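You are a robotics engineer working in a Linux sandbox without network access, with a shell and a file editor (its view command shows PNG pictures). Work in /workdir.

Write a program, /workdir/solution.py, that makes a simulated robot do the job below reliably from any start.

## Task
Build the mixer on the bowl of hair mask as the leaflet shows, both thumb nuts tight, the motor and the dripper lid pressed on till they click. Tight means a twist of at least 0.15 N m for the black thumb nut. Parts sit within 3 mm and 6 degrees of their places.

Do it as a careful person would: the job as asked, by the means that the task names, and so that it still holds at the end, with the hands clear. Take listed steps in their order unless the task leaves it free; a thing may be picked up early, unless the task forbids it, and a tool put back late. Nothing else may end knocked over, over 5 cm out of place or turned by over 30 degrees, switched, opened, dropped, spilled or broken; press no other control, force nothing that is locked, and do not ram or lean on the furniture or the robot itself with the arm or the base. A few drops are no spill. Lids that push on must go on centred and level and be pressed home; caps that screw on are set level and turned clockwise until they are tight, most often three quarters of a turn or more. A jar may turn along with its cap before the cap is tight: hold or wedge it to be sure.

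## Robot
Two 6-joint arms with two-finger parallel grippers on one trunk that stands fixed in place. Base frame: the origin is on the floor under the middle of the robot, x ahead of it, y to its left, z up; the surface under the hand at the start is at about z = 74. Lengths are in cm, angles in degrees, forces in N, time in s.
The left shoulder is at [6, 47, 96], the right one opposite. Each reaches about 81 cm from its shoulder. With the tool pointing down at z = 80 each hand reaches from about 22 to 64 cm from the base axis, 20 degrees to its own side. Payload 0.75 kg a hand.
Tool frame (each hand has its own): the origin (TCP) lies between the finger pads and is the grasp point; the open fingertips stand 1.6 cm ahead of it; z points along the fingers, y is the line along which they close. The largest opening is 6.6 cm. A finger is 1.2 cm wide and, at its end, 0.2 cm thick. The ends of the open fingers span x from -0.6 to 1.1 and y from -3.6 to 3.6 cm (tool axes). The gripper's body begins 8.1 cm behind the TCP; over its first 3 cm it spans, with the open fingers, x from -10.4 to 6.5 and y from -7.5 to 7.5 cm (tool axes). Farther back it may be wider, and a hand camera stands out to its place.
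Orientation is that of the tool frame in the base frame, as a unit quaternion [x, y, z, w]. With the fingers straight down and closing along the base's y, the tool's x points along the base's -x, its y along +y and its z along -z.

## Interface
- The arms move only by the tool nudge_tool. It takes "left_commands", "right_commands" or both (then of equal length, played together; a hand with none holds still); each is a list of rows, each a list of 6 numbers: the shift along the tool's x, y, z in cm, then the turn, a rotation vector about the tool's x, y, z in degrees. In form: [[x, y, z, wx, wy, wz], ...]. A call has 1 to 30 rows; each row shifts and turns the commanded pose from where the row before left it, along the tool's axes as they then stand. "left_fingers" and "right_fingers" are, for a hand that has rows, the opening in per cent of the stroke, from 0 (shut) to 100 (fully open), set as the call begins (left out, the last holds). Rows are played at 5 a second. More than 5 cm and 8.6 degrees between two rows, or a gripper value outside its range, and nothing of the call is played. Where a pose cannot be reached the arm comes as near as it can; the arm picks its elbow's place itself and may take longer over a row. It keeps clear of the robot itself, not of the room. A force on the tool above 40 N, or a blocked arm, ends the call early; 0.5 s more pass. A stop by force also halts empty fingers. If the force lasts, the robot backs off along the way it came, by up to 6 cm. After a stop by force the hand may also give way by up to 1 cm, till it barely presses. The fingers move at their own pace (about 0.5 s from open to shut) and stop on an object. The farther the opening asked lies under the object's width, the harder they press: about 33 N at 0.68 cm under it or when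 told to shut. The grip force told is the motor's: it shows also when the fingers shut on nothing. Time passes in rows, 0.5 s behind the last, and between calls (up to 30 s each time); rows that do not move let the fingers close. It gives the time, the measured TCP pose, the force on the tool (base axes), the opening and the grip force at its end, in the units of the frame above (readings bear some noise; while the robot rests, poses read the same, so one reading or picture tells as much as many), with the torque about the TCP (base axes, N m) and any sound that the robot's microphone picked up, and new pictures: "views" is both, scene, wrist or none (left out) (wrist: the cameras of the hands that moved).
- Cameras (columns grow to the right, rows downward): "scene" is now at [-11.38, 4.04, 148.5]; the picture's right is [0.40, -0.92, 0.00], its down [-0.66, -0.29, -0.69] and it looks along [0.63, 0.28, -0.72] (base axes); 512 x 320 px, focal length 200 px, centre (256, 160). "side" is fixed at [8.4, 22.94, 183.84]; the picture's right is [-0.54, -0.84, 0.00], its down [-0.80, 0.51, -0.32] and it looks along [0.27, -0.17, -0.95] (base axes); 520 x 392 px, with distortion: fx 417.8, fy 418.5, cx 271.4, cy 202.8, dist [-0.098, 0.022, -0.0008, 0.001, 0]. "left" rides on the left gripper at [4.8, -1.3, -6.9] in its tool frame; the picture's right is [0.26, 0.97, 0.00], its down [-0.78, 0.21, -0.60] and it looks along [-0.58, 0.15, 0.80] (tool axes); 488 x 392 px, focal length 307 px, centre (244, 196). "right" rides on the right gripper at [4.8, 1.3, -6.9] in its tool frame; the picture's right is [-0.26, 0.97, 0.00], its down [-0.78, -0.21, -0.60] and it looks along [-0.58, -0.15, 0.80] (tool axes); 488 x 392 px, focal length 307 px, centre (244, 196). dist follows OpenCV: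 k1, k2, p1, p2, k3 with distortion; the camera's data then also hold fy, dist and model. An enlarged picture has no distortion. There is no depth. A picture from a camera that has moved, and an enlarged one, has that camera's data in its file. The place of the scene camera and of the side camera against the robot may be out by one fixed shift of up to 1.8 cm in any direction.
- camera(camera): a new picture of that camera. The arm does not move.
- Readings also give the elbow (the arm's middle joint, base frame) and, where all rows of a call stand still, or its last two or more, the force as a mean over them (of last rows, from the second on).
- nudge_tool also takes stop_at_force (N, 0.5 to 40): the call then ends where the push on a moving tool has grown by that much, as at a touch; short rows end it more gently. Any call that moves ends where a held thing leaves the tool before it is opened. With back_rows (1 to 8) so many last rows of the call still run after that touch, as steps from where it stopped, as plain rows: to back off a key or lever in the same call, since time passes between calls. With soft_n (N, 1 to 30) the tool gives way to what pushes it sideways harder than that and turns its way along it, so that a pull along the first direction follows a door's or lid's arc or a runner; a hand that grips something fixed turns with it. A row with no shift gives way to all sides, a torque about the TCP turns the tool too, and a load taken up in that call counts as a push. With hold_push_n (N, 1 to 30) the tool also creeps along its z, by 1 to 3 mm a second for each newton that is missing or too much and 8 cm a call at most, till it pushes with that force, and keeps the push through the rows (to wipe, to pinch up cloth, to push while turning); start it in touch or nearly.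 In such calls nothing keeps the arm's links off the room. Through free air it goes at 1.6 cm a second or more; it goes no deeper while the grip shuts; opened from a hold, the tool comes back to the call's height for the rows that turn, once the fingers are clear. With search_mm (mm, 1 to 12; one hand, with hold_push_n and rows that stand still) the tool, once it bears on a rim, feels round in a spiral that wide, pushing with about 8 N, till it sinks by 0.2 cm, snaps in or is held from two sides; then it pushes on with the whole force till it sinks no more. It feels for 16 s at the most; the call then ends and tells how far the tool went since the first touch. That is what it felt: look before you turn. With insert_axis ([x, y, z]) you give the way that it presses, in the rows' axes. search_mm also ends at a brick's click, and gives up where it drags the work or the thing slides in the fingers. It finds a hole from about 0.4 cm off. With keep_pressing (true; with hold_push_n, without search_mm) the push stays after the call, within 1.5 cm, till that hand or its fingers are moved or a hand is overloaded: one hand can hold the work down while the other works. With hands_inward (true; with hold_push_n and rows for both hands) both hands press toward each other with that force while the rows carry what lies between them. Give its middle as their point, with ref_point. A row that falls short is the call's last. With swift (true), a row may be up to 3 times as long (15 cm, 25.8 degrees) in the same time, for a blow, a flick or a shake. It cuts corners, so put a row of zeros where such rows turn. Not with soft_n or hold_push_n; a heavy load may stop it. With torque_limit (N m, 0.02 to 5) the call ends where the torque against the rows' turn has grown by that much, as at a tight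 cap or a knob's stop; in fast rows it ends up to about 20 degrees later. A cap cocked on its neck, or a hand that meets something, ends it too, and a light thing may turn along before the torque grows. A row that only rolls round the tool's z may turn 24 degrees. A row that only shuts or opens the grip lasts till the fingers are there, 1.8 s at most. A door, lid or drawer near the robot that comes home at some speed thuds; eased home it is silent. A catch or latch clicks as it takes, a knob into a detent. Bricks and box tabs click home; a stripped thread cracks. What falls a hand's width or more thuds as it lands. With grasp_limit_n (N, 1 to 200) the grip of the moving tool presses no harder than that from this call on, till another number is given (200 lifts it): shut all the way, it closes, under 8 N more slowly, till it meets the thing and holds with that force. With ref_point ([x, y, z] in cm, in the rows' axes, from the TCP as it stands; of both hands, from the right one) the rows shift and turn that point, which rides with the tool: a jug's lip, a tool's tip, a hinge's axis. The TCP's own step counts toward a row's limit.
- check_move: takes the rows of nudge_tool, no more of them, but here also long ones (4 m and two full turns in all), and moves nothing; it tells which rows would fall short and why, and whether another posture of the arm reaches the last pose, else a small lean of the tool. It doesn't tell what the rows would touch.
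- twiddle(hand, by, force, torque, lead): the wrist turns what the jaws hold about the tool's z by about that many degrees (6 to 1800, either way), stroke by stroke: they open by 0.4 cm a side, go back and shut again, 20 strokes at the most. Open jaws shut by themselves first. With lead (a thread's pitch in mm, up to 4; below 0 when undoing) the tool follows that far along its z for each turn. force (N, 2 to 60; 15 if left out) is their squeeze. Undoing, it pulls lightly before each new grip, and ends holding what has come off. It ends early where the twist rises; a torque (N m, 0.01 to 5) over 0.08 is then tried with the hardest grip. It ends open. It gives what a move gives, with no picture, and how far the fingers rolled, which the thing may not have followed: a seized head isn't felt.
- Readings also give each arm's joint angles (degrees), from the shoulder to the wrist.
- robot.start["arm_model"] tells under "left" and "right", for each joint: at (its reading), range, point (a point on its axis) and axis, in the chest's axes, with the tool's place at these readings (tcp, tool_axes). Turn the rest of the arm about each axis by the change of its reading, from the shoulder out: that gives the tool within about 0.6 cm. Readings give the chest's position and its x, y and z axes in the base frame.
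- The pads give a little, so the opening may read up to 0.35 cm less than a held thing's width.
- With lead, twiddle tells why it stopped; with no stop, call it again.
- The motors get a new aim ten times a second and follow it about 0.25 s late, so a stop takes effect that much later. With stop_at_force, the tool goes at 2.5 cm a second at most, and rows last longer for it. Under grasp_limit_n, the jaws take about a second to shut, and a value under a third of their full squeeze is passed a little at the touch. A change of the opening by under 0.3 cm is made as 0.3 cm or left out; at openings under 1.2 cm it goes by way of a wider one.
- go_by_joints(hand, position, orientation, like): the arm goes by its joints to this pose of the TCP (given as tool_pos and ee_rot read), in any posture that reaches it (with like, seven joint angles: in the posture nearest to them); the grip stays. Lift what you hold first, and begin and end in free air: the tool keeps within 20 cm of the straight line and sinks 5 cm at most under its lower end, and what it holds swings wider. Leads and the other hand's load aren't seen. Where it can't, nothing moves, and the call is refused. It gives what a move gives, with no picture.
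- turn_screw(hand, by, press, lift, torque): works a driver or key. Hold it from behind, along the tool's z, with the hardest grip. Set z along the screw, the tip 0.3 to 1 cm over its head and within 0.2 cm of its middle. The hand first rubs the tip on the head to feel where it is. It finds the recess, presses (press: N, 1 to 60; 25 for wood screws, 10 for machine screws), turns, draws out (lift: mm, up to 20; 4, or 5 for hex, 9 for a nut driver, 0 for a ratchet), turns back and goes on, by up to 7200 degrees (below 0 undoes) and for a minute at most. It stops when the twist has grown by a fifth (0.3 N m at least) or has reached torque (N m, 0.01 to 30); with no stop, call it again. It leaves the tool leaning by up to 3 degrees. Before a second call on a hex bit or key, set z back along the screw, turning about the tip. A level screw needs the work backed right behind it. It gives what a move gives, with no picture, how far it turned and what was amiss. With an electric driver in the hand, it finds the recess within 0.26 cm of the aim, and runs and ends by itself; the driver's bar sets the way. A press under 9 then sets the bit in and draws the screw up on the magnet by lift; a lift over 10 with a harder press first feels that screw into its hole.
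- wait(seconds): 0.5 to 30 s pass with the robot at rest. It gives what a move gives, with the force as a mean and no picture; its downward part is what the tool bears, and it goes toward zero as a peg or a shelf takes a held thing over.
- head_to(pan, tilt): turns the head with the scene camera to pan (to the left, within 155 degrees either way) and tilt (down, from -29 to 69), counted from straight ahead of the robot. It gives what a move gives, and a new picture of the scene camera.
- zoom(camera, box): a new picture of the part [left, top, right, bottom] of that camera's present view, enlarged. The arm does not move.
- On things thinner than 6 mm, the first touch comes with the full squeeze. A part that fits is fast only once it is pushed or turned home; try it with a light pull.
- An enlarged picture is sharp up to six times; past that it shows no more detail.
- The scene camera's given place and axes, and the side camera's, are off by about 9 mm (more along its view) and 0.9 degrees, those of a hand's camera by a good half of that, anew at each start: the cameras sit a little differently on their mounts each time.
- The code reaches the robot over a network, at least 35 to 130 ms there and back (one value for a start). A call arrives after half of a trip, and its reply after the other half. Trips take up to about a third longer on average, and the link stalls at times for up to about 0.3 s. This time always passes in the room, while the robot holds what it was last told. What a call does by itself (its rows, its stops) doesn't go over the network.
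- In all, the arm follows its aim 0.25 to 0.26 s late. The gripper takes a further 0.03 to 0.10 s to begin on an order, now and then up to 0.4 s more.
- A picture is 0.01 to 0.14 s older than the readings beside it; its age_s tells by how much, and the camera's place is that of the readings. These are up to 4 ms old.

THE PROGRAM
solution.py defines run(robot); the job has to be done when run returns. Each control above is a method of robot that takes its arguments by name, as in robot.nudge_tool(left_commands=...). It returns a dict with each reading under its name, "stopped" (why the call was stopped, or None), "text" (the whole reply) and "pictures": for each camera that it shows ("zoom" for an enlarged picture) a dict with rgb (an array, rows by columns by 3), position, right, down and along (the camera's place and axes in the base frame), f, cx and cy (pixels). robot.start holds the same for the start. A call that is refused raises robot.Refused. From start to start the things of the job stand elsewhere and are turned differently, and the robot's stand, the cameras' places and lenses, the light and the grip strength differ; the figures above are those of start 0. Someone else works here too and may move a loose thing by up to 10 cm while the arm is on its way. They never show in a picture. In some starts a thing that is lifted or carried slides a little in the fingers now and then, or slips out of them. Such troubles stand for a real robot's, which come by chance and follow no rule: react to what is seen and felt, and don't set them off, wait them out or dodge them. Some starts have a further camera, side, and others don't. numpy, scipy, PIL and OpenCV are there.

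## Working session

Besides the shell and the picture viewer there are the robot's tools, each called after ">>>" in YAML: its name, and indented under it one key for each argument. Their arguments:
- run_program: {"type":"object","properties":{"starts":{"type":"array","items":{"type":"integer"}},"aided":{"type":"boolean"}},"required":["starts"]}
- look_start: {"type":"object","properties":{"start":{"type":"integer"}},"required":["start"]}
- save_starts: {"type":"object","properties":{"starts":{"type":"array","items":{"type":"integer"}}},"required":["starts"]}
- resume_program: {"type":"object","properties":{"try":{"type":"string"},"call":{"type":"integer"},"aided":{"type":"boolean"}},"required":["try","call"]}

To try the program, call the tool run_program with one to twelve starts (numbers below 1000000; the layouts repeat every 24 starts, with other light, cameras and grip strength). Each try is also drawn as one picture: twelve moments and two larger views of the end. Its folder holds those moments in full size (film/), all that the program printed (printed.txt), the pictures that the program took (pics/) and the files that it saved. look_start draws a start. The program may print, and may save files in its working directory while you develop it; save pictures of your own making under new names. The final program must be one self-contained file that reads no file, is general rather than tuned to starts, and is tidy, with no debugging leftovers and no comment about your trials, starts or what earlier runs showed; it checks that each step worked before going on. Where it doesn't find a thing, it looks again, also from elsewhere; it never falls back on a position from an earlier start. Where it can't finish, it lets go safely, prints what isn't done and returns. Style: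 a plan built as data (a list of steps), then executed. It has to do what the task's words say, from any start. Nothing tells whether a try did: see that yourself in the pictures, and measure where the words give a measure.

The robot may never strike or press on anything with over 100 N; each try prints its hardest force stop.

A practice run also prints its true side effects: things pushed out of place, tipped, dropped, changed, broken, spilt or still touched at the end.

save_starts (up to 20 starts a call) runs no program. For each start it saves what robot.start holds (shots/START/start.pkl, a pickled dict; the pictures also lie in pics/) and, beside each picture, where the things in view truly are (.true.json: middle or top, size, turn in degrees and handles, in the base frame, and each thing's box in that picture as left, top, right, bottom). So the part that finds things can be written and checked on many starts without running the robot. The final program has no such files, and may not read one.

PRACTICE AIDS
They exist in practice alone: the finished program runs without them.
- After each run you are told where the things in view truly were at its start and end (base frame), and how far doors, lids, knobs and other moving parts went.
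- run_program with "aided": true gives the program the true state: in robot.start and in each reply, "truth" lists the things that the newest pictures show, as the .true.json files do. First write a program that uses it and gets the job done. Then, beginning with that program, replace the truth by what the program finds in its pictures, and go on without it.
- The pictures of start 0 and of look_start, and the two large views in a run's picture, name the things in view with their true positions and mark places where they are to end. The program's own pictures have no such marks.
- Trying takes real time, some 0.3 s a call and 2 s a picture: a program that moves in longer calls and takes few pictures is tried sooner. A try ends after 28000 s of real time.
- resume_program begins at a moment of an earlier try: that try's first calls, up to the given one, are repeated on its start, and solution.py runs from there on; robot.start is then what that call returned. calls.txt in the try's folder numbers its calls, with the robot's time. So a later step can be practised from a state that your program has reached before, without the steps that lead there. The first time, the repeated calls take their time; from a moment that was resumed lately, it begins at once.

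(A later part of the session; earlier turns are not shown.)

```bash
cd /workdir && cat src/h_takestock.py src/i_ways.py
```

```text
# ---------------------------------------------------------------- finding the things

LIKELY = {HOLDER_BOARD: 0.15, PEG_BOARD: 0.15, LEAFLET: 0.15, BOWL: 0.2, ORANGE: 0.25, BLUE: 0.25, PIN: 0.25}
RIVALS = ((HOLDER_BOARD,), (PEG_BOARD,), (LEAFLET,), (BOWL, LID, COVER, MOTOR, DRIPPER), (ORANGE, BLUE, CAP, NUT, BUSH, PIN), (BEATER,))
LEAFLET_PLACES = list(product((72, 88), (0, 16, 32)))
GAPS = (6.6, 5.0, 3.6, 6.6, 4.3, 5.8, 6.6, 3.0)


def ground(bench, thing, frame, camera):
    """Takes a sighting into the belief: the thing rests on a board or on the table, and flat if it is clear of all edges."""
    kind, eye = thing.kind, camera.frame[:3, 3]

    def lowered(frame, level):
        ray = carry(frame, kind.shape.centre) - eye
        return shift(*ray * (level - carry(frame, kind.shape.hull)[:, 2].min()) / ray[2]) @ frame

    raised = lowered(frame, BOARD_Z)
    inside = bench.over_board(carry(raised, np.vstack([kind.shape.centre, kind.shape.hull])))
    level = BOARD_Z if kind not in STEADY and inside[0] > 0 and (inside.min() > 0 or abs(wrap(tilt_of(frame), 90)) < 8) else TABLE_Z
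    if kind in STEADY or (inside.min() > 0.7 or inside.max() < -0.9) and abs(wrap(tilt_of(frame), 180)) < 12:
        frame = nudged(frame, np.r_[0, 0, 0, turn_between(frame[:3, 2], UP * frame[2, 2])], carry(frame, kind.shape.centre))
        height, lean = (0.04, 0.25) if kind.keyed else (0.25, 3.0)
    else:
        height, lean = 0.4, 3.0 if kind.keyed else 9.0
    spin = 50 if kind is BOWL else 4 if kind.keyed else 30 if tilt_of(frame) < 12 else 9
    thing.put(lowered(frame, level), camera, (0.4, 0.4, height), (lean, lean, spin))


def home_of(bench, thing):
    """Where a thing was last seen, or else the board that its like lie on."""
    return thing.centre if thing.centre[2] > 50 else bench.boards[thing.kind in (BEATER, BUSH, LID)].centre


def look_for(bench, camera, view, things, found):
    """Shares sightings out among missing things, the likeliest first. The rest are kept as leads."""
    def worth(thing, seen):
        centre = carry(seen.frame, thing.kind.shape.centre)
        astray = length((centre - home_of(bench, thing))[:2]) * (thing.kind not in STEADY)
        doubted = sum(length(centre[:2] - place) < 3 for place in thing.false_places)
        return seen.score - (0.25 if camera is bench.head else 0.04) * np.clip((astray - 22) / 20, 0, 1) - 0.0001 * astray - 0.08 * doubted

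    offers = [(worth(thing, seen), thing, seen) for thing in things for seen in found if seen.kind is thing.kind]
    for score, thing, seen in sorted(offers, key=lambda offer: -offer[0]):
        if thing.missing and is_free(thing.kind, seen.frame, bench.screens(thing)):
            if score > LIKELY.get(thing.kind, 0.3):
                ground(bench, thing, seen.frame, camera)
            elif score > (0.17 if camera is bench.head else 0.22):
                thing.leads.append((score, carry(seen.frame, thing.kind.shape.centre)))


def review(bench, camera, view):
    """Checks the loose parts that a picture should show, and then looks for all that is missing."""
    view.frame = camera.frame
    for thing in bench.things:
        if thing.parent is None and not thing.missing and thing.kind not in STEADY:
            view.screens = []
            whole = view.outline(*thing.body)[3].sum()
            view.screens = bench.screens(thing)
            if view.holds(view.project(carry(thing.frame, thing.kind.shape.hull))).all() and view.outline(*thing.body)[3].sum() > 0.75 * whole:
                thing.missing = True
                found = sightings(view, thing.kind, [thing.centre], 2.0, [thing.frame], 3)
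                look_for(bench, camera, view, [thing], found)
                thing.missing &= all(seen.score < 0.16 for seen in found)
    spacing = 16 if camera is bench.head else 6
    places = [(x, y) for x in range(23 + spacing // 2, 73, spacing) for y in range(-46 + spacing // 2, 82, spacing)]
    for kinds in RIVALS:
        view.screens, missing, found = bench.screens(None), [thing for thing in bench.all(*kinds) if thing.missing], []
        for kind in dict.fromkeys(thing.kind for thing in missing):
            held = [seen for seen in sightings(view, PIN, [], 0, [bench.boards[0].frame @ PIN_IN_HOLDER] * (kind is PIN)) if seen.score > 0.35]
            found += held or sightings(view, kind, LEAFLET_PLACES if kind is LEAFLET else places, 0.6 * spacing)
        look_for(bench, camera, view, missing, found)


def search(bench, thing):
    """Looks for a missing thing with the hands' cameras: where it seems to be, else ever farther from its home."""
    home, followed = home_of(bench, thing), []
    points = [home] + sorted(map(np.array, product((32, 46, 60), range(-34, 72, 15), (BOARD_Z,))), key=lambda point: length(home - point))
    while thing.missing and points:
        for score, lead in sorted(thing.leads, key=lambda lead: -lead[0]):
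            if score > 0.17 + 0.02 * len(followed) and all(length(lead - other) > 3 for other in followed):
                followed.append(lead)
                points.insert(0, lead)
                break
        point = points.pop(0)
        arm = bench.left if point[1] > 5 else bench.right
        if not arm.load:
            bench.park(arm.mate)
            for _ in bench.tour(arm, point, 21, 1):
                review(bench, arm.camera, bench.snap(arm))
    thing.leads = []
    if thing.missing:
        raise Mishap(f"the {thing.kind.name} is not to be found")


def overlook(bench):
    for arm in bench.arms:
        bench.park(arm)
    return bench.overview()


def follow_bowl(bench, view):
    """Finds the bowl with what is built on it in a picture of the whole bench. Tells whether it has been moved."""
    mark = bench.fitted.get("cover") or bench.fitted.get("lid")
    if mark is None:
        return False
    before, state = mark.frame, bench.belief.state()
    bench.bowl.loosen((4, 4, 0.02), (0.05, 0.05, 25))
    if bench.measure(bench.head, view, mark, 0.3) and length(difference(mark.frame, before) * (1, 1, 0, 0, 0, 0.15)) > 1.5:
        bench.bowl.loosen((0.4, 0.4, 0.01), (0.01, 0.01, 2))
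        return True
    bench.belief.go_back(state)
    return False


def calibrate(bench, arm, targets):
    """Looks at large things from postures far apart, and so learns the errors of the arm and its camera."""
    looks, before = [], bench.belief.cov.copy()
    for gap, thing in zip(GAPS, [thing for thing in targets if not thing.missing] * len(GAPS)):
        options = bench.vantages(arm, thing.centre, 15 + 1.2 * thing.kind.shape.radius)
        if len(options):
            apart = [np.linalg.norm((options - joints) * (1, 1, 1, 1, 1, 0.5), axis=1) for joints, *_ in looks]
            bench.travel(arm, options[np.min(apart, 0).argmax() if looks else 0], gap)
            view = bench.snap(arm)
            looks.append((arm.joints, arm.gap, view))

    def take_in(first, least):
        """Goes through the looks from one of them on. Gives how well they agree with each other."""
        agreement = 0.0
        for arm.joints, arm.gap, view in looks[first:] + looks[:first]:
            bench.measure_fingers(arm, view)
            view.frame, view.screens = arm.camera.frame, [arm.body]
            shown = {thing: view.outline(*thing.body)[3].sum() for thing in bench.all(BOWL, LID, COVER, MOTOR, *BOARDS)}
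            for thing in sorted(shown, key=shown.get, reverse=True):
                if shown[thing] > least:
                    agreement += max((bench.measure(arm.camera, view, thing) or 0) - 0.3, 0) * shown[thing]
        return agreement

    def tried(first):
        with bench.belief.trial():
            return take_in(first, 130)

    first = max(range(len(looks)), key=tried, default=0)
    take_in(first, 130)
    bench.belief.cov = before
    take_in(first, 60)
    arm.note(arm.reply)
    bench.park(arm)


def survey(bench, step):
    review(bench, bench.head, overlook(bench))
    for thing in bench.all(*STEADY):
        if thing.missing:
            search(bench, thing)
    calibrate(bench, bench.right, bench.all(COVER, MOTOR))
    calibrate(bench, bench.left, bench.all(BOWL, LID))
    for thing in bench.things:
        if thing.missing:
            search(bench, thing)


def afloat(bench, thing):
    """How far a loose part seems to hang over what it should rest on, or to be sunk in it."""
    corners = carry(thing.frame, thing.kind.shape.hull)
    inside, bottom = bench.over_board(corners), corners[:, 2].min()
    return abs(bottom - np.clip(bottom, BOARD_Z if inside.min() > 0.3 else TABLE_Z, BOARD_Z if inside.max() > -0.3 else TABLE_Z))


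def identify(bench, arm, thing):
    """Looks closely at a loose part from two sides, to be sure of how it lies."""
    looks, guesses = [], []
    for _ in bench.tour(arm, thing.centre, 15 + thing.kind.shape.radius, 2):
        if not looks:
            review(bench, arm.camera, bench.snap(arm))
        if thing.missing:
            raise Lost(thing)
        view = bench.snap(arm, [thing], 2.5)
        view.screens = bench.screens(thing)
        looks.append((arm.joints, view))
        for seen in sightings(view, thing.kind, [thing.centre], 1.2, [thing.frame], 2):
            if len(guesses) < 3 + 2 * len(looks) and all(length(other[:3, 2] - seen.frame[:3, 2]) > 0.15 for _, other in guesses):
                guesses.append((arm.joints, seen.frame))

    def adopt(guess):
        """Takes a guess into the belief. Gives the length of the edges that bear it out."""
        arm.joints, frame = guess
        ground(bench, thing, frame, arm.camera)
        evidence = 0.0
        for arm.joints, view in looks:
            score = bench.measure(arm.camera, view, thing, 0.27)
            evidence += max((score or 0) - 0.22, 0) * np.sqrt(view.outline(*thing.body)[3].sum())
        return evidence * np.exp(-2.5 * afloat(bench, thing) ** 2)

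    def tried(guess):
        with bench.belief.trial():
            return adopt(guess) * (1.1 if tilt_of(thing.frame) < 35 else 1)

    if not guesses or adopt(max(guesses, key=tried)) < 0.8:
        raise Lost(thing)


# ---------------------------------------------------------------- ways to bring a part to its seat

BACK = 3.5          # how far the open hand stands back from a part before and after it holds it
LIFT = 3.0
PASS_COST = 5.0
STAGE_COST = 6.0


def reach_costs(bench, arm, thing, holds, widths, frame, rise, room_cost=pinch_cost):
    """What it costs to take or leave a part at a frame with each of the holds; infinite where it can't be done."""
    tools = frame @ inverse(holds)
    postures = arm.solve(np.array([tools, shift(z=rise) @ tools, tools @ shift(z=-BACK)]))
    cost = np.where(np.abs(postures - postures[0]).max((0, -1)) < 40, strain(postures).max(0), np.inf)
    for failed in thing.failed_grips:
        cost += 3 * np.maximum(1 - np.linalg.norm((tools - failed) * (1, 1, 1, 0.2), axis=(-1, -2)), 0)
    bodies, within = bench.bodies(thing), np.isfinite(cost)
    cost[within] += pinch_cost(room_for(arm.limb_balls(postures[0][within])[:, 7:], bodies, 1.5), 0.5) - 0.2
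    for width in np.unique(widths):
        open_hand, shut_hand = hand_balls(opening(width)), hand_balls(round(width, 1))
        places = np.argwhere(np.isfinite(cost) & (widths == width)[:, None])
        for first in range(0, len(places), 150):
            some = tuple(places[first:first + 150].T)
            there, room = tools[some], np.ones(len(some[0]))
            for moved, hand in ((there, open_hand), (there, shut_hand), (there @ shift(z=-BACK / 2), open_hand),
                                (there @ shift(z=-BACK), open_hand), (shift(z=rise / 2) @ there, shut_hand)):
                free = room > 0.1
                room[free] = np.minimum(room[free], room_for(spread_balls(moved[free], hand), bodies))
            cost[some] += room_cost(room)
    return cost


def easiest(bench, thing, grips, onward=0.0):
    """The arm, the hold and the width with which a hand gets to a thing most easily."""
    costs = np.array([reach_costs(bench, arm, thing, grips.holds, grips.width, thing.frame, 1.0) for arm in bench.arms])
    costs += grips.cost[:, None] + onward
    if np.isinf(costs.min()):
        raise Mishap(f"no way to get at the {thing.kind.name}")
    side, grip, spin = cheapest(costs)
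    return bench.arms[side], grips.holds[grip, spin], grips.width[grip]


def centred_grips(kind, holds):
    """Those of the holds in which the pads, once centred on the whole part or on its wall, meet faces that would not slip out."""
    found = []
    for hold, window in product(holds, (0.7, STROKE)):
        points = carry(hold, skin_of(kind))
        points = points[np.abs(points[:, 1]) < window]
        inner, outer = (points[between_pads(points, margin), 1] for margin in (0.2, -0.2))
        if len(inner) > 15 and np.ptp(outer) - np.ptp(inner) < 0.15 and np.ptp(outer) < min(window * 1.5, STROKE - 1):
            hold, width = shift(0, -(outer.max() + outer.min()) / 2) @ hold, np.ceil(5 * np.ptp(outer)) / 5
            open_hand = spread_balls(inverse(hold) @ [shift(), shift(z=-1.5)], hand_balls(opening(width)))
            room = room_for(open_hand, [(kind.shape, shift())]).min()
            found += [([hold], width, 15 * (np.ptp(outer) - np.ptp(inner)) + 100 / len(inner) + pinch_cost(room))] * bool(room > 0.1)
    if not found:
        raise Mishap(f"the {kind.name} is out of reach")
    return Grips(*map(np.array, zip(*found)))


def rough_grip(bench, thing):
    """The arm, the hold and the width of some grip on a thing that lies awkwardly, by drawing lots and improving on the best."""
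    shape, random = thing.kind.shape, np.random.default_rng(len(thing.failed_grips))
    heading, tilt, roll = random.uniform((0, -70, -30), (360, 70, 30), (150000, 3)).T
    tools = turn(2, heading) @ turn(1, 180 + tilt) @ turn(2, roll)
    spots = shape.centre + shape.half * random.uniform(-0.9, 0.9, (len(tools), 3))
    tools[:, :3, 3] = carry(thing.frame, spots) - tools[:, :3, :3] @ PAD
    holds = inverse(tools[np.isfinite(np.min([strain(arm.solve(tools)) for arm in bench.arms], 0))][:8000]) @ thing.frame
    for spread in (1.0, 1.0, 0.7, 0.5, 0.3):
        grips = centred_grips(thing.kind, holds)
        costs = [reach_costs(bench, arm, thing, grips.holds, grips.width, thing.frame, 1.0, lambda room: 10 * np.maximum(0.6 - room, 0))
                 for arm in bench.arms]
        best = grips.holds[np.argsort(np.min(costs, (0, 2)) + grips.cost)[:20], 0]
        holds = np.vstack([best, [nudged(hold, spread * random.normal(0, (0.3, 0.3, 0.3, 4, 4, 4)), PAD) for hold in best for _ in range(80)]])
    return easiest(bench, thing, centred_grips(thing.kind, holds))


def free_spots(bench, thing, kind, count=4):
    """Level places within both arms' reach and away from the bench's edge, where a kind of part can stand for a while."""
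    shape, spots = kind.shape, []
    known = np.vstack([carry(frame, body.hull)[:, :2] for body, frame in (t.body for t in bench.boards + [bench.bowl])])
    planes = ConvexHull(known).equations
    foot = np.c_[shape.hull[:, :2] * (1 + 0.6 / shape.half[0]), np.zeros(len(shape.hull))][::1 + len(shape.hull) // 60]
    others = [t.screen for t in bench.things if t is not thing]
    for x, y, yaw in product(np.arange(24, 58, 1.5), np.arange(-20, 21, 1.5), range(0, 360, 45) if kind.keyed else (0,)):
        far, inward = max(length(arm.foot[:2, 3] - (x, y)) for arm in bench.arms), -(planes @ (x, y, 1)).max()
        frame = shift(x, y) @ turn(2, yaw) @ shift(*-shape.centre[:2])
        if far < 68 and inward > 0.5 * shape.half[0]:
            on = bench.over_board(carry(frame, foot)) > 0
            if on.all() or not on.any():
                frame[2, 3] = BOARD_Z if on.any() else TABLE_Z
                balls = spread_balls(frame, filling_of(kind))
                room = room_for(np.c_[balls[:, :2], np.maximum(balls[:, 2], BOARD_Z + 1.8), balls[:, 3]], others, 4.0)
                if room > 1.0:
                    spots.append((far - 1.5 * room - (0.7 if thing.kind.stands else 2.0) * min(inward, 6), frame))
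    chosen = []
    for _, frame in sorted(spots, key=lambda spot: spot[0]):
        if all(length(difference(frame, other) * (1, 1, 1, 0, 0, 0.04)) > 4 for other in chosen):
            chosen.append(frame)
    return chosen[:count]


class Ways:
    """For each arm and grip, the cost of the rest of a part's way: straight to its seat, by the other hand, or by a stop on the bench."""

    def __init__(self, bench, thing, step):
        self.bench, self.thing, self.step, self.grips = bench, thing, step, grips_of(thing.kind)
        self.rest = {arm: self.seat_costs(arm, self.grips.holds, self.grips.width).min((0, 2)) for arm in bench.arms}
        self.spots = None

    def costs_at(self, arm, frame, holds=None, lift=LIFT):
        widths = self.grips.width if holds is None else np.array([arm.width])
        return reach_costs(self.bench, arm, self.thing, self.grips.holds if holds is None else holds, widths, frame, lift)

    def seat_costs(self, arm, holds, widths):
        base, slant = self.bench.fitted[self.step.base].frame, np.degrees(np.arccos(np.clip(-holds[:, :1, 2, 2], -1, 1)))
        usable = slant[:, 0] < self.step.slant
        costs = np.full((len(self.step.seats),) + holds.shape[:2], np.inf)
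        for cost, seat in zip(costs, self.step.seats):
            if usable.any():
                cost[usable] = reach_costs(self.bench, arm, self.thing, holds[usable], widths[usable], base @ seat, self.step.entry + 2)
        stretch = length((base @ self.step.seats[0] - arm.foot)[:2, 3])
        return costs + 2 * (slant / max(self.step.slant, 30)) ** 2 + (max(stretch - 66, 0) / 6) ** 2

    def widen(self):
        """Takes in the ways that need more than one grip."""
        if self.spots is None:
            arms, passes = self.bench.arms, passes_of(self.thing.kind)
            frames = free_spots(self.bench, self.thing, self.thing.kind) if self.thing.kind.stands else []
            stops = [{arm: self.costs_at(arm, frame).min(1) for arm in arms} for frame in frames]
            for _ in range(3):
                onward = [STAGE_COST + min((stop[arm] + self.grips.cost + self.rest[arm]).min() for arm in arms) for stop in stops]
                for arm in arms:
                    passed = PASS_COST + (passes + self.grips.cost + self.rest[arm.mate]).min(1)
                    self.rest[arm] = np.min([self.rest[arm], passed, *[stop[arm] + rest for stop, rest in zip(stops, onward)]], 0)
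            self.spots = list(zip(frames, onward))

    def first_grip(self, lift):
        """The arm, the hold and the width with which to take the part from where it is, if there are any."""
        taking = [self.costs_at(arm, self.thing.frame, lift=lift) + self.grips.cost[:, None] for arm in self.bench.arms]
        for _ in range(2):
            costs = np.array([cost + self.rest[arm][:, None] for cost, arm in zip(taking, self.bench.arms)])
            if costs.min() > PASS_COST + 3:
                self.widen()
        side, grip, spin = cheapest(costs)
        return (self.bench.arms[side], self.grips.holds[grip, spin], self.grips.width[grip]) if np.isfinite(costs.min()) else None

    def next_move(self, arm):
        """What the arm that holds the part does next: ("fit", seat), ("stage", frame) or ("pass", holds and widths)."""
        spins = SPINS[:1] if self.thing.kind.keyed else SPINS
        holds = (self.thing.local @ spins)[None]
        costs = self.seat_costs(arm, holds, np.array([arm.width]))[:, 0]
        seat, spin = cheapest(costs)
        moves = [(costs.min(), "fit", self.step.seats[seat] @ spins[spin].T)]
        if costs.min() > PASS_COST + 3:
            self.widen()
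            for frame, onward in self.spots:
                costs = self.costs_at(arm, frame, holds)[0]
                moves.append((costs.min() + onward, "stage", frame @ spins[costs.argmin()].T))
            if not self.thing.kind.keyed:
                costs = pinch_cost(room_to_pass(self.grips, self.thing.local, arm.width, 2))
                costs += (self.grips.cost + self.rest[arm.mate])[:, None]
                best = [np.unravel_index(k, costs.shape) for k in np.argsort(costs, None)[:8] if np.isfinite(costs.flat[k])]
                moves.append((costs.min() + PASS_COST, "pass", [(self.grips.holds[k, 2 * s], self.grips.width[k]) for k, s in best]))
        cost, *move = min(moves, key=lambda option: option[0])
        if np.isinf(cost):
            raise Mishap(f"no way to bring the {self.thing.kind.name} to its place")
        return move
```

```bash
cd /workdir && cat src/j_hands.py; cat harness.py
```

```text
# ---------------------------------------------------------------- taking, passing and setting down

MEETING_POINTS = ((32, -6, 102), (36, -12, 100), (28, 0, 106), (36, -4, 110))


def unspun(thing, like):
    """The thing's frame, turned about its own axis to lie like another frame, unless its turn matters."""
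    return thing.frame if thing.kind.keyed else thing.frame @ turn(2, yaw_of(inverse(thing.frame) @ like))


def close_on(arm, thing, width):
    arm.fingers(0)
    if not width - 0.55 < arm.gap < width + 0.12:
        withdraw(arm, opening(width))
        thing.loosen(0.5, 8)
        raise Mishap(f"the fingers did not get the {thing.kind.name}")
    take_on(arm, thing, width)


def take_on(arm, thing, width, centred=True):
    """Notes that a thing rides with the hand from now on. The pads centre a round stretch."""
    local = inverse(arm.frame) @ thing.frame
    handle = carry(local, (*thing.kind.handle, 0))
    between = handle + local[:3, 2] * ((PAD - handle) @ local[:3, 2])
    thing.attach(arm, shift(0, -between[1] * centred) @ local, np.zeros((6, 6)))
    arm.load, arm.width = thing, width
    thing.stir(0.12, 3.0)


def check_load(bench, arm):
    """Makes sure that the hand still has its part, and finds how it lies there."""
    thing = arm.load
    if arm.gap < 0.2:
        let_go(arm, STROKE)
        raise Lost(thing)
    if not bench.look(arm, thing):
        raise Mishap(f"the {thing.kind.name} can't be made out in the hand")


def let_go(arm, gap=None, parent=None):
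    """Opens the fingers; the thing stays where it is."""
    thing, frame = arm.load, arm.load.frame
    arm.fingers(opening(arm.width) if gap is None else gap)
    arm.load = None
    thing.attach(parent, frame if parent is None else inverse(parent.frame) @ frame, doubt(0.15, 3.0))


def reach_for(bench, arm, thing, hold, width):
    """Brings the open fingers round a thing."""
    planned = thing.frame

    def goal(back=0.0):
        return unspun(thing, planned) @ inverse(hold) @ shift(z=-back)

    bench.park(arm.mate)
    bench.travel(arm, arm.solve(goal(BACK)), opening(width))
    if not bench.look(arm, thing):
        raise Lost(thing)
    postures = arm.solve(np.array([goal(1.8), goal()]))
    moved = length(difference(thing.frame, planned, thing.kind.shape.centre)[:3])
    if moved > 1.5 or np.isinf(strain(postures)).any() or bench.clearance(arm, postures, without=[thing]).min() < 0:
        raise Mishap(f"the {thing.kind.name} lies otherwise than it seemed")
    arm.glide(goal(1.8))
    arm.settle(goal(1.5), within=0.08)
    arm.glide(goal(), 0.3, free=False)


def withdraw(arm, gap):
    arm.fingers(gap)
    arm.glide(arm.frame @ shift(z=-BACK), 0.4, free=False)


def pick(bench, arm, thing, hold, width, lift):
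    thing.failed_grips.append(thing.frame @ inverse(hold))
    reach_for(bench, arm, thing, hold, width)
    close_on(arm, thing, width)
    thing.failed_grips.pop()
    arm.glide(shift(z=lift) @ arm.frame, 0.4, free=False)
    check_load(bench, arm)


def stage(bench, arm, frame):
    """Sets the held part down."""
    thing = arm.load
    bench.park(arm.mate)
    bench.travel(arm, arm.solve(shift(z=LIFT) @ frame @ inverse(thing.local)))
    check_load(bench, arm)
    tool = frame @ inverse(thing.local)
    arm.settle(shift(z=0.7) @ tool, within=0.1)
    arm.glide(shift(z=-0.15) @ tool, 0.2, free=False)
    let_go(arm)
    thing.attach(None, frame, doubt((0.3, 0.3, 0.05), (1.0, 1.0, 5.0)))
    arm.glide(arm.frame @ shift(z=-BACK), free=False)


def put_down(bench, arm):
    """Lays a part on a free place, if possible in a way in which it rests, and takes it as missing."""
    thing, kind = arm.load, arm.load.kind
    rests = np.concatenate([frames[::1 + len(frames) // 12] for frames in resting_frames(kind)[not kind.stands:]])
    rests = rests[:, None] @ SPINS[:1 if kind.keyed else None]
    bottom = min(carry(frame, shape.hull)[:, 2].min() for shape, frame in (thing.body, arm.body))
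    hanging = SPINS[:, None] @ shift(*-thing.centre[:2], 0.4 - bottom) @ thing.frame
    frames = np.concatenate([rests.reshape(-1, 1, 4, 4), hanging])
    extra = np.r_[np.degrees(np.arccos(np.clip(rests[..., 2, 2], -1, 1))).ravel() / 60, np.full(len(hanging), 20)]
    radius = 0.7 * kind.shape.radius
    spots = free_spots(bench, thing, Kind("room", Shape(rod((0, 0, 0), UP, radius, None))), 6)
    costs = [reach_costs(bench, arm, thing, thing.local @ inverse(frames), np.full(len(frames), arm.width), spot, LIFT)[:, 0] + extra + rank / 2
             for rank, spot in enumerate(spots)]
    if not spots or np.isinf(np.min(costs)):
        raise Mishap(f"there is no place to lay the {kind.name} down")
    spot, way = cheapest(costs)
    tool = spots[spot] @ frames[way, 0] @ inverse(thing.local)
    bench.park(arm.mate)
    bench.travel(arm, arm.solve(shift(z=LIFT) @ tool))
    arm.glide(tool, 0.2, free=False)
    let_go(arm)
    thing.missing = True
    arm.glide(arm.frame @ shift(z=-BACK), free=False)


def fetch_nearer(bench, thing):
    """Takes a part that no good grip gets at in any way at all, and lays it where the hands have more choice."""
    arm, hold, width = rough_grip(bench, thing)
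    thing.failed_grips.append(thing.frame @ inverse(hold))
    reach_for(bench, arm, thing, hold, width)
    arm.fingers(0)
    if arm.gap > 0.1:
        take_on(arm, thing, width, False)
        thing.stir(0.3, 8.0)
        arm.glide(shift(z=LIFT) @ arm.frame, 0.4, free=False)
        bench.look(arm, thing)
        put_down(bench, arm)
    else:
        withdraw(arm, opening(width))
        thing.missing = True
    search(bench, thing)


def meeting(bench, giver, options):
    """Postures in which the two hands can meet, for the first of the taker's holds that allows it."""
    taker, thing = giver.mate, giver.load
    turns = np.array([turn(2, heading) @ turn(1, 180 - tilt) @ turn(2, roll) for tilt in (15, 40, 65, 90, 115)
                      for heading in giver.mirror * np.arange(30, 151, 30) for roll in range(0, 360, 30)])
    tools = np.concatenate([shift(*(point - carry(frame @ thing.local, thing.kind.shape.centre))) @ frame[None]
                            for point in MEETING_POINTS for frame in turns])
    for hold, width in options:
        others = tools @ thing.local @ inverse(hold)
        mine, theirs = giver.solve(np.array([tools, tools @ shift(z=-5)])), taker.solve(np.array([others, others @ shift(z=-5)]))
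        facing = np.maximum(0.5 - taker.mirror * others[:, 1, 2], 0) + np.maximum(0.5 - giver.mirror * tools[:, 1, 2], 0)
        cost = strain(mine).max(0) + strain(theirs).max(0) + 3 * facing
        cost += (np.abs(mine[0] - mine[1]).max(1) / 25) ** 2 + (np.abs(theirs[0] - theirs[1]).max(1) / 25) ** 2
        for k in np.argsort(cost)[:30]:
            balls = np.vstack([spread_balls(tools[k], hand_balls(STROKE)), spread_balls(others[k] @ shift(z=-5), hand_balls(STROKE))])
            if cost[k] < 4 and room_for(balls, bench.bodies(), 3.0) > 2.5:
                return mine[0, k], hold, width
    raise Mishap(f"the hands find no way to pass the {thing.kind.name}")


def hand_over(bench, giver, options):
    taker, thing = giver.mate, giver.load
    joints, hold, width = meeting(bench, giver, options)
    bench.travel(giver, joints)
    planned = thing.frame

    def goal(back=0.0):
        return unspun(thing, planned) @ inverse(hold) @ shift(z=-back)

    bench.travel(taker, taker.solve(goal(5)), width + AJAR)
    check_load(bench, giver)
    for back in (2.5, 1.2):
        bench.look(taker, thing)
        taker.glide(goal(back))
    taker.settle(goal(1.2), within=0.06)
    taker.glide(goal(), 0.3, free=False)
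    close_on(taker, thing, width)
    giver.load = None
    giver.fingers(giver.width + AJAR)
    giver.glide(giver.frame @ shift(z=-5), 0.3, free=False)
    check_load(bench, taker)
    bench.park(giver)


"""Development wrappers: logging, overlays, checkpoints."""
import sys,os,time,pickle,io,json,glob
sys.path.insert(0,'/workdir')
import core
from core import *
np.set_printoptions(precision=2,suppress=True,linewidth=200)
KINDS={k.name:k for k in vars(core).values() if isinstance(k,Kind)}
TRUE={'mixer bowl':BOWL,'bowl lid':LID,'wire beater':BEATER,'grey bush':BUSH,'orange gear':ORANGE,'blue gear':BLUE,'gear cover':COVER,'black thumb nut':NUT,'cordless motor':MOTOR,'oil dripper':DRIPPER,'dripper lid':CAP,'red drip pin':PIN}
class S: n=0; robot=None; out=None; truth=[]; pic=0; save="runs" in os.getcwd(); t0=time.time()
def log(*a):
    if S.out is None: S.out=open('log.txt','w')
    print("%4d"%S.n,*a,file=S.out,flush=True)
S.seen={}
core.print=lambda *a: (log('MISHAP',*a),print(*a))
def watch(truth):
    for t in truth:
        if t['name'] in ('cordless motor','mixer bowl','oil dripper','dripper lid','red drip pin','gear cover','bowl lid','blue gear'):
            o=S.seen.get(t['name'])
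            if o is None or length(np.subtract(o['centre'],t['centre']))>0.25 or abs(wrap(o['yaw']-t['yaw']))>4:
                if o is not None and o['centre'][2]<79 and t['centre'][2]<79: log('  moved',t['name'],o['centre'],o['yaw'],'->',t['centre'],t['yaw'])
                S.seen[t['name']]=t
class Spy:
    def __init__(s,robot): s.r=robot; s.start=robot.start; s.Refused=robot.Refused; S.robot=s
    def __getattr__(s,name):
        def f(**k):
            S.n+=1
            try: r=getattr(s.r,name)(**k)
            except s.Refused as e: log('REFUSED',name,str(e)[:200]); raise
            if r.get('truth'): S.truth=r['truth']+(S.truth if k.get('camera')=='scene' and name=='zoom' else []); watch(r['truth'])
            extra=[l for l in r['text'].split('\n') if l and not l.startswith(('left_','right_','left joints','right joints','time_s','chest','head pan','zoom','scene','picture','stops so far','taken'))]
            if r['stopped'] or (extra and name not in('zoom',)): log('   !',name,r['stopped'] or '',[e[:220] for e in extra if e!=r['stopped']])
            return r
        return f
def overlay(view,shape,frames,name):
    out=[view.outline(shape,T,500)[1] for T in frames]; px=np.vstack(out)
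    if not len(px): return
    lo,hi=np.maximum(px.min(0)-25,0).astype(int),np.minimum(px.max(0)+25,view.size).astype(int)
    k=400/max(hi-lo); im=cv2.resize(view.rgb[lo[1]:hi[1],lo[0]:hi[0]],None,fx=k,fy=k,interpolation=cv2.INTER_CUBIC)
    im=(255*(im/255.)**0.75).astype(np.uint8)
    for P,c in zip(out,[(255,0,255),(0,255,255)]):
        for p in P[::1 if c[0] else 3]:
            x,y=(p-lo+0.5)*k-0.5; cv2.circle(im,(int(x*8),int(y*8)),7,c,-1,cv2.LINE_AA,3)
    os.makedirs('m',exist_ok=True); cv2.imwrite('m/%04d_%s.jpg'%(S.n,name.replace(' ','')),im[::-1,::-1,::-1])
def true_of(thing):
    c=[t for t in S.truth if TRUE.get(t['name']) is thing.kind]
    return min(c,key=lambda t:length(thing.centre-t['centre'])) if c else None
def wrap_(owner,name,after=None,before=None):
    old=getattr(owner,name)
    def new(*a,**k):
        if before: before(*a,**k)
        r=old(*a,**k)
        if after: after(r,*a,**k)
        return r
    setattr(owner,name,new)
def on_match(fit,bench,view,kind,frame,unsure):
    d=difference(fit.frame,frame,kind.shape.centre)
    S.last='%s score %.2f seen %d step %s chi %.0f'%(kind.name,fit.score,fit.seen,d,d@np.linalg.solve(unsure,d))
    if kind.name=='fingers': log('  m',S.last)
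    elif S.save: overlay(view,kind.shape,[fit.frame,frame],kind.name)
def on_measure(r,bench,camera,view,thing,*a):
    if r is None: return
    t=true_of(thing)
    log('  m' if r else '  m FAIL',getattr(camera.parent,'side','head')[0],S.last,*(['true',thing.centre-t['centre'],'tilt %.1f/%d'%(tilt_of(thing.frame),t['tilt'])] if t else []))
wrap_(Bench,'match',on_match); wrap_(Bench,'measure',on_measure)
wrap_(Bench,'route',lambda r,b,arm,goal,gap=None: log(' travel',arm.side,goal.round(),'short %.1f'%r[1]))
wrap_(Arm,'settle',lambda r,arm,goal,point=(0,0,0),*a,**k: log('  settle',difference(arm.frame,goal,point)))
wrap_(Arm,'fingers',lambda r,arm,gap,**k: log('  fingers',arm.side,gap,'->',arm.gap,arm.reply[arm.side+'_grip_force']))
wrap_(core.Descent,'sink',lambda r,d,h: log('  sink to %.2f at %.2f'%(h,d.height),'aside',d.aside,'off',difference(d.arm.frame,d.tool(d.height),d.thing.local[:3,3]),'F',d.arm.reply[d.arm.side+'_force'],'gap',d.arm.gap))
def pitch(hold): return round(float(np.degrees(np.arctan2(-hold[0,2],-hold[2,2]))))
wrap_(core,'pick',before=lambda b,arm,thing,hold,width,lift: log('PICK',arm.side,thing.kind.name,'pitch',pitch(hold),'w',width,'at',thing.centre))
wrap_(core,'stage',before=lambda b,arm,frame: log('STAGE',arm.side,frame[:3,3]))
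wrap_(core,'hand_over',before=lambda b,arm,o: log('PASS',arm.side,[pitch(h) for h,w in o]))
wrap_(core.Descent,'line_up',before=lambda d: log('FIT',d.arm.side,d.step.name,'pitch',pitch(d.arm.load.local)))
wrap_(core,'put_down',before=lambda b,arm: log('PUT DOWN',arm.side))
wrap_(core,'follow_bowl',lambda r,b,v: log('FOLLOW BOWL',r,b.bowl.centre,'%.0f'%yaw_of(b.bowl.frame)))
wrap_(core,'search',before=lambda b,t: log('SEARCH',t.kind.name))
wrap_(core,'check_seat',lambda r,b,arm,t,*a: log('SEAT',t.kind.name,np.array(seat_error(t,t.parent.frame@t.seat))))
def on_look_for(r,b,camera,view,things,found):
    for thing in things:
        t=true_of(thing); sc=np.array([s.score for s in found if s.kind is thing.kind][:3])
        if thing.missing and len(things)>1 and camera is not b.head and not (sc>0.2).any(): continue
        log('  spot',thing.kind.name,*(['MISSING'] if thing.missing else [thing.centre,'tilt %d'%tilt_of(thing.frame)]+(['true',thing.centre-t['centre'],t['tilt']] if t else [])),sc)
        if thing.missing and len(things)==1 and S.save: cv2.imwrite('m/%04d_miss_%s.jpg'%(S.n,thing.kind.name.replace(' ','')),view.rgb[:,:,::-1])
wrap_(core,'look_for',on_look_for)
wrap_(core,'identify',lambda r,b,arm,t: log('IDENT',t.kind.name,t.centre,'tilt %d'%tilt_of(t.frame),*(['true',t.centre-true_of(t)['centre'],true_of(t)['tilt']] if true_of(t) else [])))
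def yaws(): return [(t['name'],t['yaw']) for t in S.truth if t['name'] in('mixer bowl','bowl lid')]
wrap_(core,'lid_askew',lambda r,b: log('ASKEW %.1f bowl %.1f lid %.1f'%(r,yaw_of(b.bowl.frame),yaw_of(b.fitted['lid'].frame)),yaws()))
wrap_(core,'fetch_nearer',before=lambda b,t: log('FETCH NEARER',t.kind.name))
wrap_(core,'seat_error',lambda r,t,seat: log('  nut off',np.array(r)) if t.kind is NUT and t.parent in t.belief.nodes[:6] and r[1]<1 else 0)
def hook(step):
    act=step.action
    def action(b,s):
        log('STEP',s.name); act(b,s); b.done.add(s.name); checkpoint(b,s.name)
    step.action=action
for _s in PLAN: hook(_s)
def resume(robot,path,upto=None):
    robot=Spy(robot); b=restore('/workdir/runs/'+path+'.pkl'); log('undone',execute(b,PLAN[:upto])); return b
os.makedirs('m',exist_ok=True) if S.save else 0
class P(pickle.Pickler):
    def persistent_id(s,o):
        if isinstance(o,Kind): return o.name
        if isinstance(o,Spy): return 'robot'
class U(pickle.Unpickler):
    def persistent_load(s,i): return S.robot if i=='robot' else KINDS[i]
def checkpoint(bench,tag):
    os.makedirs('ck',exist_ok=True)
    for a in bench.arms: a.reply={k:v for k,v in a.reply.items() if k!='pictures'}
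    with open('ck/%s.pkl'%tag,'wb') as f: P(f).dump((bench,S.n))
    log('CHECKPOINT',tag,'call',S.n,'real %.0f cpu %.0f'%(time.time()-S.t0,time.process_time()),'robot',bench.left.reply['time_s'])
def restore(path):
    bench,S.n=U(open(path,'rb')).load(); vars(bench).setdefault('clutter',[])
    for t in bench.things: vars(t).setdefault('failed_grips',[])
    return bench
def true_things(start):
    T={}
    for f in glob.glob('/workdir/shots/%d/pics/*.true.json'%start):
        for t in json.load(open(f))['things']: T[(t['name'],tuple(t['centre']))]=t
    return list(T.values())
def _before_follow(arm,path,*a,**k): S.f0=(arm.joints.copy(),arm.aim.copy(),arm.droop.copy())
def _after_follow(r,arm,path,pace=1.0,rest=1,free=True,**k):
    with open('servo.jsonl','a') as f: f.write(json.dumps(dict(n=S.n,side=arm.side,q0=S.f0[0].tolist(),a0=S.f0[1].tolist(),droop=S.f0[2].tolist(),path=np.array(path).tolist(),aim=arm.aim.tolist(),q=arm.joints.tolist(),free=free,pace=pace,rest=rest,load=arm.load.kind.name if arm.load else None,t=arm.reply['time_s'],stop=bool(r)))+'\n')
def rejoin(b,run,n):
    """Arms' state as it was after call n of a run."""
    S.n=n
    for a in b.arms: a.note(S.robot.start)
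    for l in open('/workdir/runs/%s/servo.jsonl'%run):
        d=json.loads(l)
        if d['n']<=n:
            a=b.left if d['side']=='left' else b.right; a.aim=np.array(d['aim']); a.droop=np.array(d['droop'])
def tr(*names): return [(t['name'][-5:],t['centre'],t['yaw'],t['tilt']) for t in S.truth if t['name'] in names and t['centre'][2]>78]
wrap_(Arm,'roll',lambda r,arm,d,*a,**k: log('  roll %.0f at %.0f T %.2f F %.0f'%(d,arm.rolled,arm.twist,arm.push),*tr('bowl lid','black thumb nut')) if d>0 else 0)
wrap_(Arm,'press',lambda r,arm,goal,way,force,*a,**k: log('  press',force,'F',arm.reply[arm.side+'_force'],'at',difference(arm.frame,goal)))
_t=core.tighten
def _tighten(arm):
    old=arm.play
    def play(*a,**k): r=old(*a,**k); log('   tighten at %.0f T %.2f F %.0f'%(arm.rolled,arm.twist,arm.push),*tr('bowl lid')); return r
    arm.play=play
    try: return _t(arm)
    finally: del arm.play
core.tighten=_tighten
```

```bash
cd /workdir && cat src/k_fit.py
```

```text
# ---------------------------------------------------------------- fitting a part

PROBES = np.vstack([ring(0.12, 4, 45), ring(0.22, 8), ring(0.34, 8, 22)])
STEP_DOWN = 0.45
THREAD = 0.72       # how far above its seat a nut takes the thread
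PITCH = 0.1
NUT_DEPTH = TIP + 0.85
NUT_GAP = 3.6
SWING = 156.0       # how far the hand rolls to either side in a stroke
TIGHT = 0.25        # readings of the twist, which hold some friction too
WELL_TIGHT = 0.36


def seat_error(thing, seat):
    """How far a part is from a frame in the room: sideways, upward and in angle."""
    miss = inverse(seat) @ thing.frame
    return length(miss[:2, 3]), float(miss[2, 3]), max(tilt_of(miss), abs(yaw_of(miss)) * thing.kind.keyed)


def check_seat(bench, arm, thing, proud=0.0):
    """Makes sure that a part sits where it belongs, or at most so much higher."""
    def sits():
        aside, above, angle = seat_error(thing, thing.parent.frame @ thing.seat)
        return aside < 0.35 and above < proud + 0.3 and angle < 6

    bench.look(arm, thing.parent)
    if not (bench.look(arm, thing) and sits()):
        bench.inspect(arm, thing, 2)
        if not sits():
            raise Mishap(f"the {thing.kind.name} does not sit right")


class Descent:
    """The way of a held part down on to its seat."""

    def __init__(self, bench, arm, step, seat):
        self.bench, self.arm, self.step, self.seat = bench, arm, step, seat
        self.thing, self.base = arm.load, bench.fitted[step.base]
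        self.aside = np.zeros(2)

    def tool(self, height):
        place = self.base.frame @ self.seat @ shift(z=height)
        if self.step.guide:
            shaft = self.bench.fitted[self.step.guide].frame
            top = carry(shaft, (0, 0, min(carry(inverse(shaft), place[:3, 3])[2], BEATER.shape.hull[:, 2].max())))
            place = shift(*(top - place[:3, 3])[:2] * np.clip((height - 0.6) / (self.step.entry - 1.2), 0, 1)) @ place
        return shift(*self.aside) @ place @ inverse(self.thing.local)

    @property
    def height(self):
        return seat_error(self.thing, self.base.frame @ self.seat)[1]

    def hover(self, height, within=0.04):
        self.arm.glide(self.tool(height))
        self.arm.settle(self.tool(height), self.thing.local[:3, 3], within)

    def line_up(self):
        bench, arm = self.bench, self.arm
        self.hover(self.step.entry + 2.0, 0.1)
        check_load(bench, arm)
        if bench.look(arm, self.base, [t for t in bench.fitted.values() if t is not self.base]) == 0:
            raise Lost(self.base)
        if np.isinf(strain(arm.solve(self.tool(0)))) or length(difference(self.tool(self.step.entry + 2.0), arm.frame)[:3]) > 2:
            raise Mishap(f"the {self.thing.kind.name} is not over its place")
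        self.hover(self.step.entry + 0.3)

    def sink(self, height):
        """Goes down toward a height, and tells whether the way was free."""
        stopped = self.arm.glide(self.tool(height), 0.15, free=False)
        return not stopped and self.height - height < (0.25 if self.arm.push > 5.5 else 0.8)

    def feel_down(self, end=0.0):
        """Lowers the part step by step. Where it is held up, lifts it a little and tries again a hair to the side."""
        probes, aim = list(PROBES), self.height
        while self.height > end + 0.15:
            aim = max(min(aim, self.height) - STEP_DOWN, min(end - 0.2, aim - 0.15))
            if not self.sink(aim):
                aim = self.height
                if aim < max(end + 0.28, self.step.slides):
                    break
                self.arm.glide(self.tool(aim + 0.3), 0.3, free=False)
                if not probes:
                    self.arm.glide(self.tool(self.step.entry + 1), 0.3, free=False)
                    raise Mishap(f"the {self.thing.kind.name} does not go on")
                self.aside = probes.pop(0)
                self.arm.settle(self.tool(aim + 0.2), self.thing.local[:3, 3], 0.04, 2)

    def release(self):
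        self.arm.glide(self.tool(self.height), 0.2, free=False)
        height = self.height
        let_go(self.arm, parent=self.base)
        self.thing.local = shift(z=-max(height, 0) * 0.7 - min(height, 0)) @ self.thing.local
        self.thing.loosen((0, 0, 0.4 * max(height, 0)), 0)
        self.arm.glide(self.arm.frame @ shift(z=-BACK), 0.4, free=False)


def lay(descent):
    descent.line_up()
    descent.feel_down()
    descent.sink(max(descent.height - 0.55, -0.25))
    descent.release()


def press_till_click(arm, tool, point, forces):
    """Presses down harder and harder, unless the fingers slip. Tells whether a click was heard."""
    def clicked():
        return "snap" in arm.heard or "click" in arm.heard

    for force in forces:
        if clicked() or arm.frame[2, 3] < tool[2, 3] - 0.6 or arm.press(tool, -UP, force, point):
            break
    return clicked()


def snap_on(descent):
    arm, thing = descent.arm, descent.thing
    descent.line_up()
    arm.heard = ""
    descent.feel_down(0.12)
    thing.clicked = press_till_click(arm, descent.tool(0.1), thing.local[:3, 3], (10, 15, 19, 23, 26, 29))
    descent.release()


def press_home(bench, step):
    """Presses a part that has not clicked yet with the fingertips, from above."""
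    thing = bench.fitted[step.base]
    if not thing.clicked:
        bench.inspect(bench.left, thing)
        gap, top = thing.kind.face
        holds = np.array([shift(0.34 + 0.5 * np.sign(pitch), 0, TIP + 0.3) @ turn(1, 180 + pitch) @ shift(z=-top) @ SPINS
                          for pitch in (0, 12, -12, 24, -24)])
        arm, hold, width = easiest(bench, thing, Grips(holds, np.full(5, gap - 2 * LEEWAY), np.array([0, 0.3, 0.3, 0.8, 0.8])))
        reach_for(bench, arm, thing, hold, width)
        arm.heard, tool = "", arm.frame @ shift(z=0.3)
        thing.clicked = press_till_click(arm, tool, (0, 0, TIP), (8, 20, 26, 30, 33, 36, 40, 45))
        arm.glide(tool @ shift(z=-BACK), 0.3, free=False)
        check_seat(bench, arm, thing)
        if not thing.clicked:
            raise Mishap(f"no click of the {thing.kind.name} was heard")


def tighten(arm):
    """Bears down and turns on in small steps while the twist grows. Gives the greatest twist."""
    twists = [0.0]
    while arm.rolled < SWING + 10 and twists[-1] < WELL_TIGHT and (len(twists) < 6 or max(twists[-4:]) > max(twists[:-4]) + 0.04):
        arm.play([[0, 0, float(np.clip((11 - arm.push) / 35, -0.1, 0.2)), 0, 0, 0], [0, 0, 0, 0, 0, 3], STILL, STILL])
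        twists.append(arm.twist)
    arm.aim = arm.joints
    return max(twists)


def over_nut(arm, nut, height):
    """The posture in which the hand takes a nut on its stud, rolled back for a stroke."""
    joints = arm.solve(nut.parent.frame @ nut.seat @ shift(z=height + NUT_DEPTH) @ turn(1, 180))
    return np.r_[joints[:5], -arm.mirror * SWING]


def stroke(arm, nut, tool, height):
    """Turns a nut as far as the wrist goes, or till it is tight. Gives its new height and the twist."""
    arm.press(tool, -UP, 7, PAD)
    twist = 0.0
    for _ in range(12):
        if twist < TIGHT and arm.rolled < SWING - 5 and arm.roll(SWING - arm.rolled, 24 if height > 0.3 else 7, torque_limit=0.1):
            twist = tighten(arm)
    return max(height - PITCH * (arm.rolled + SWING) / 360, 0), twist


def leave_nut(arm, nut, height):
    nut.local = nut.seat @ shift(z=height)
    arm.follow([np.r_[over_nut(arm, nut, height)[:5], arm.joints[5]]], 0.3, 2, False, gap=NUT_GAP)


def start_nut(descent):
    """Sets a nut on its stud, gives it a first turn, and lets go only if it is seen to be on the stud."""
    bench, arm, nut = descent.bench, descent.arm, descent.thing
    descent.seat = descent.seat @ turn(2, SWING + arm.rolled)
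    arm.roll(-SWING - arm.rolled)
    descent.line_up()
    descent.sink(THREAD - 0.1)
    height, _ = stroke(arm, nut, descent.tool(THREAD), THREAD)
    check_load(bench, arm)
    bench.look(arm, descent.base, bench.all(COVER))
    if seat_error(nut, descent.base.frame @ nut.seat)[0] > 0.22:
        arm.glide(shift(z=2) @ arm.frame, 0.2, free=False)
        raise Mishap("the thumb nut has missed its stud")
    arm.load = None
    nut.attach(descent.base, nut.seat, doubt((0.1, 0.1, 0.3), 2.0))
    leave_nut(arm, nut, height)
    withdraw(arm, NUT_GAP)


def tighten_nut(bench, step):
    """Runs a nut down its stud stroke by stroke, and turns it tight."""
    nut, twist = bench.fitted[step.base], 0.0
    arm = min(bench.arms, key=lambda arm: strain(over_nut(arm, nut, BACK)))
    bench.park(arm.mate)
    bench.travel(arm, over_nut(arm, nut, BACK), NUT_GAP)
    bench.look(arm, nut.parent, bench.all(COVER))
    if not bench.look(arm, nut):
        bench.inspect(arm, nut)
        bench.travel(arm, over_nut(arm, nut, BACK), NUT_GAP)
    height = float(np.clip((nut.local - nut.seat)[2, 3], 0, THREAD))
    arm.glide(arm.tool_at(over_nut(arm, nut, height)), 0.3)
    for _ in range(12):
        tool = arm.tool_at(over_nut(arm, nut, height))
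        arm.settle(tool, PAD, 0.08, 2)
        arm.fingers(0)
        if not 1.6 < arm.gap < 2.5:
            break
        height, twist = stroke(arm, nut, tool, height)
        leave_nut(arm, nut, height)
        if twist >= TIGHT:
            break
        arm.roll(-SWING - arm.rolled)
    withdraw(arm, NUT_GAP)
    nut.loosen((0.02, 0.02, 0.3), 0.1)
    nut.parent.loosen((0.1, 0.1, 0.01), (0.1, 0.1, 4))
    check_seat(bench, arm, nut)
    if twist < TIGHT:
        raise Mishap("the thumb nut does not get tight")


def lid_askew(bench):
    """How far the lid is turned on the bowl. The bowl's own turn shows in the beaters' hubs, through the glass."""
    bowl, lid, arm = bench.bowl, bench.fitted["lid"], bench.left
    bench.inspect(arm, bench.fitted["cover"])
    slip = np.zeros(Belief.SIZE)
    slip[bowl.slot][5], slip[lid.slot][5] = 2.5, -2.5
    bench.belief.cov += np.outer(slip, slip)
    for _ in bench.tour(arm, carry(bowl.frame, 3 * UP), 26, 2, 22):
        bench.look(arm, lid, [bench.fitted["cover"]])
        view = bench.snap(arm, bench.all(BEATER))
        for beater in bench.all(BEATER):
            beater.attach(bowl, shift(*beater.seat[:3, 3]) @ turn(2, yaw_of(beater.local)), doubt(0.02, (2, 2, 30)))
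            bench.measure(arm.camera, view, beater, 0.28)
    return yaw_of(inverse(lid.seat) @ lid.local)


def square_lid(bench, step):
    """Tightening drags the lid round on the bowl; takes what stands on it and turns it back."""
    lid, handle = bench.fitted["lid"], bench.fitted[step.base]
    for attempt in range(4):
        if abs(lid_askew(bench)) < (2.5 if handle.kind is COVER and attempt < 2 else 4):
            return
        if attempt < 3:
            arm, hold, width = easiest(bench, handle, grips_of(handle.kind))
            reach_for(bench, arm, handle, hold, width)
            arm.fingers(0)
            goal = bench.bowl.frame @ lid.seat @ inverse(lid.frame) @ arm.frame
            arm.glide(goal, 0.1, free=False)
            arm.glide(goal)
            withdraw(arm, opening(width))
            lid.attach(bench.bowl, lid.seat, doubt((0.15, 0.15, 0.05), (0.3, 0.3, 3.0)))
    raise Mishap("the lid stays askew")
```

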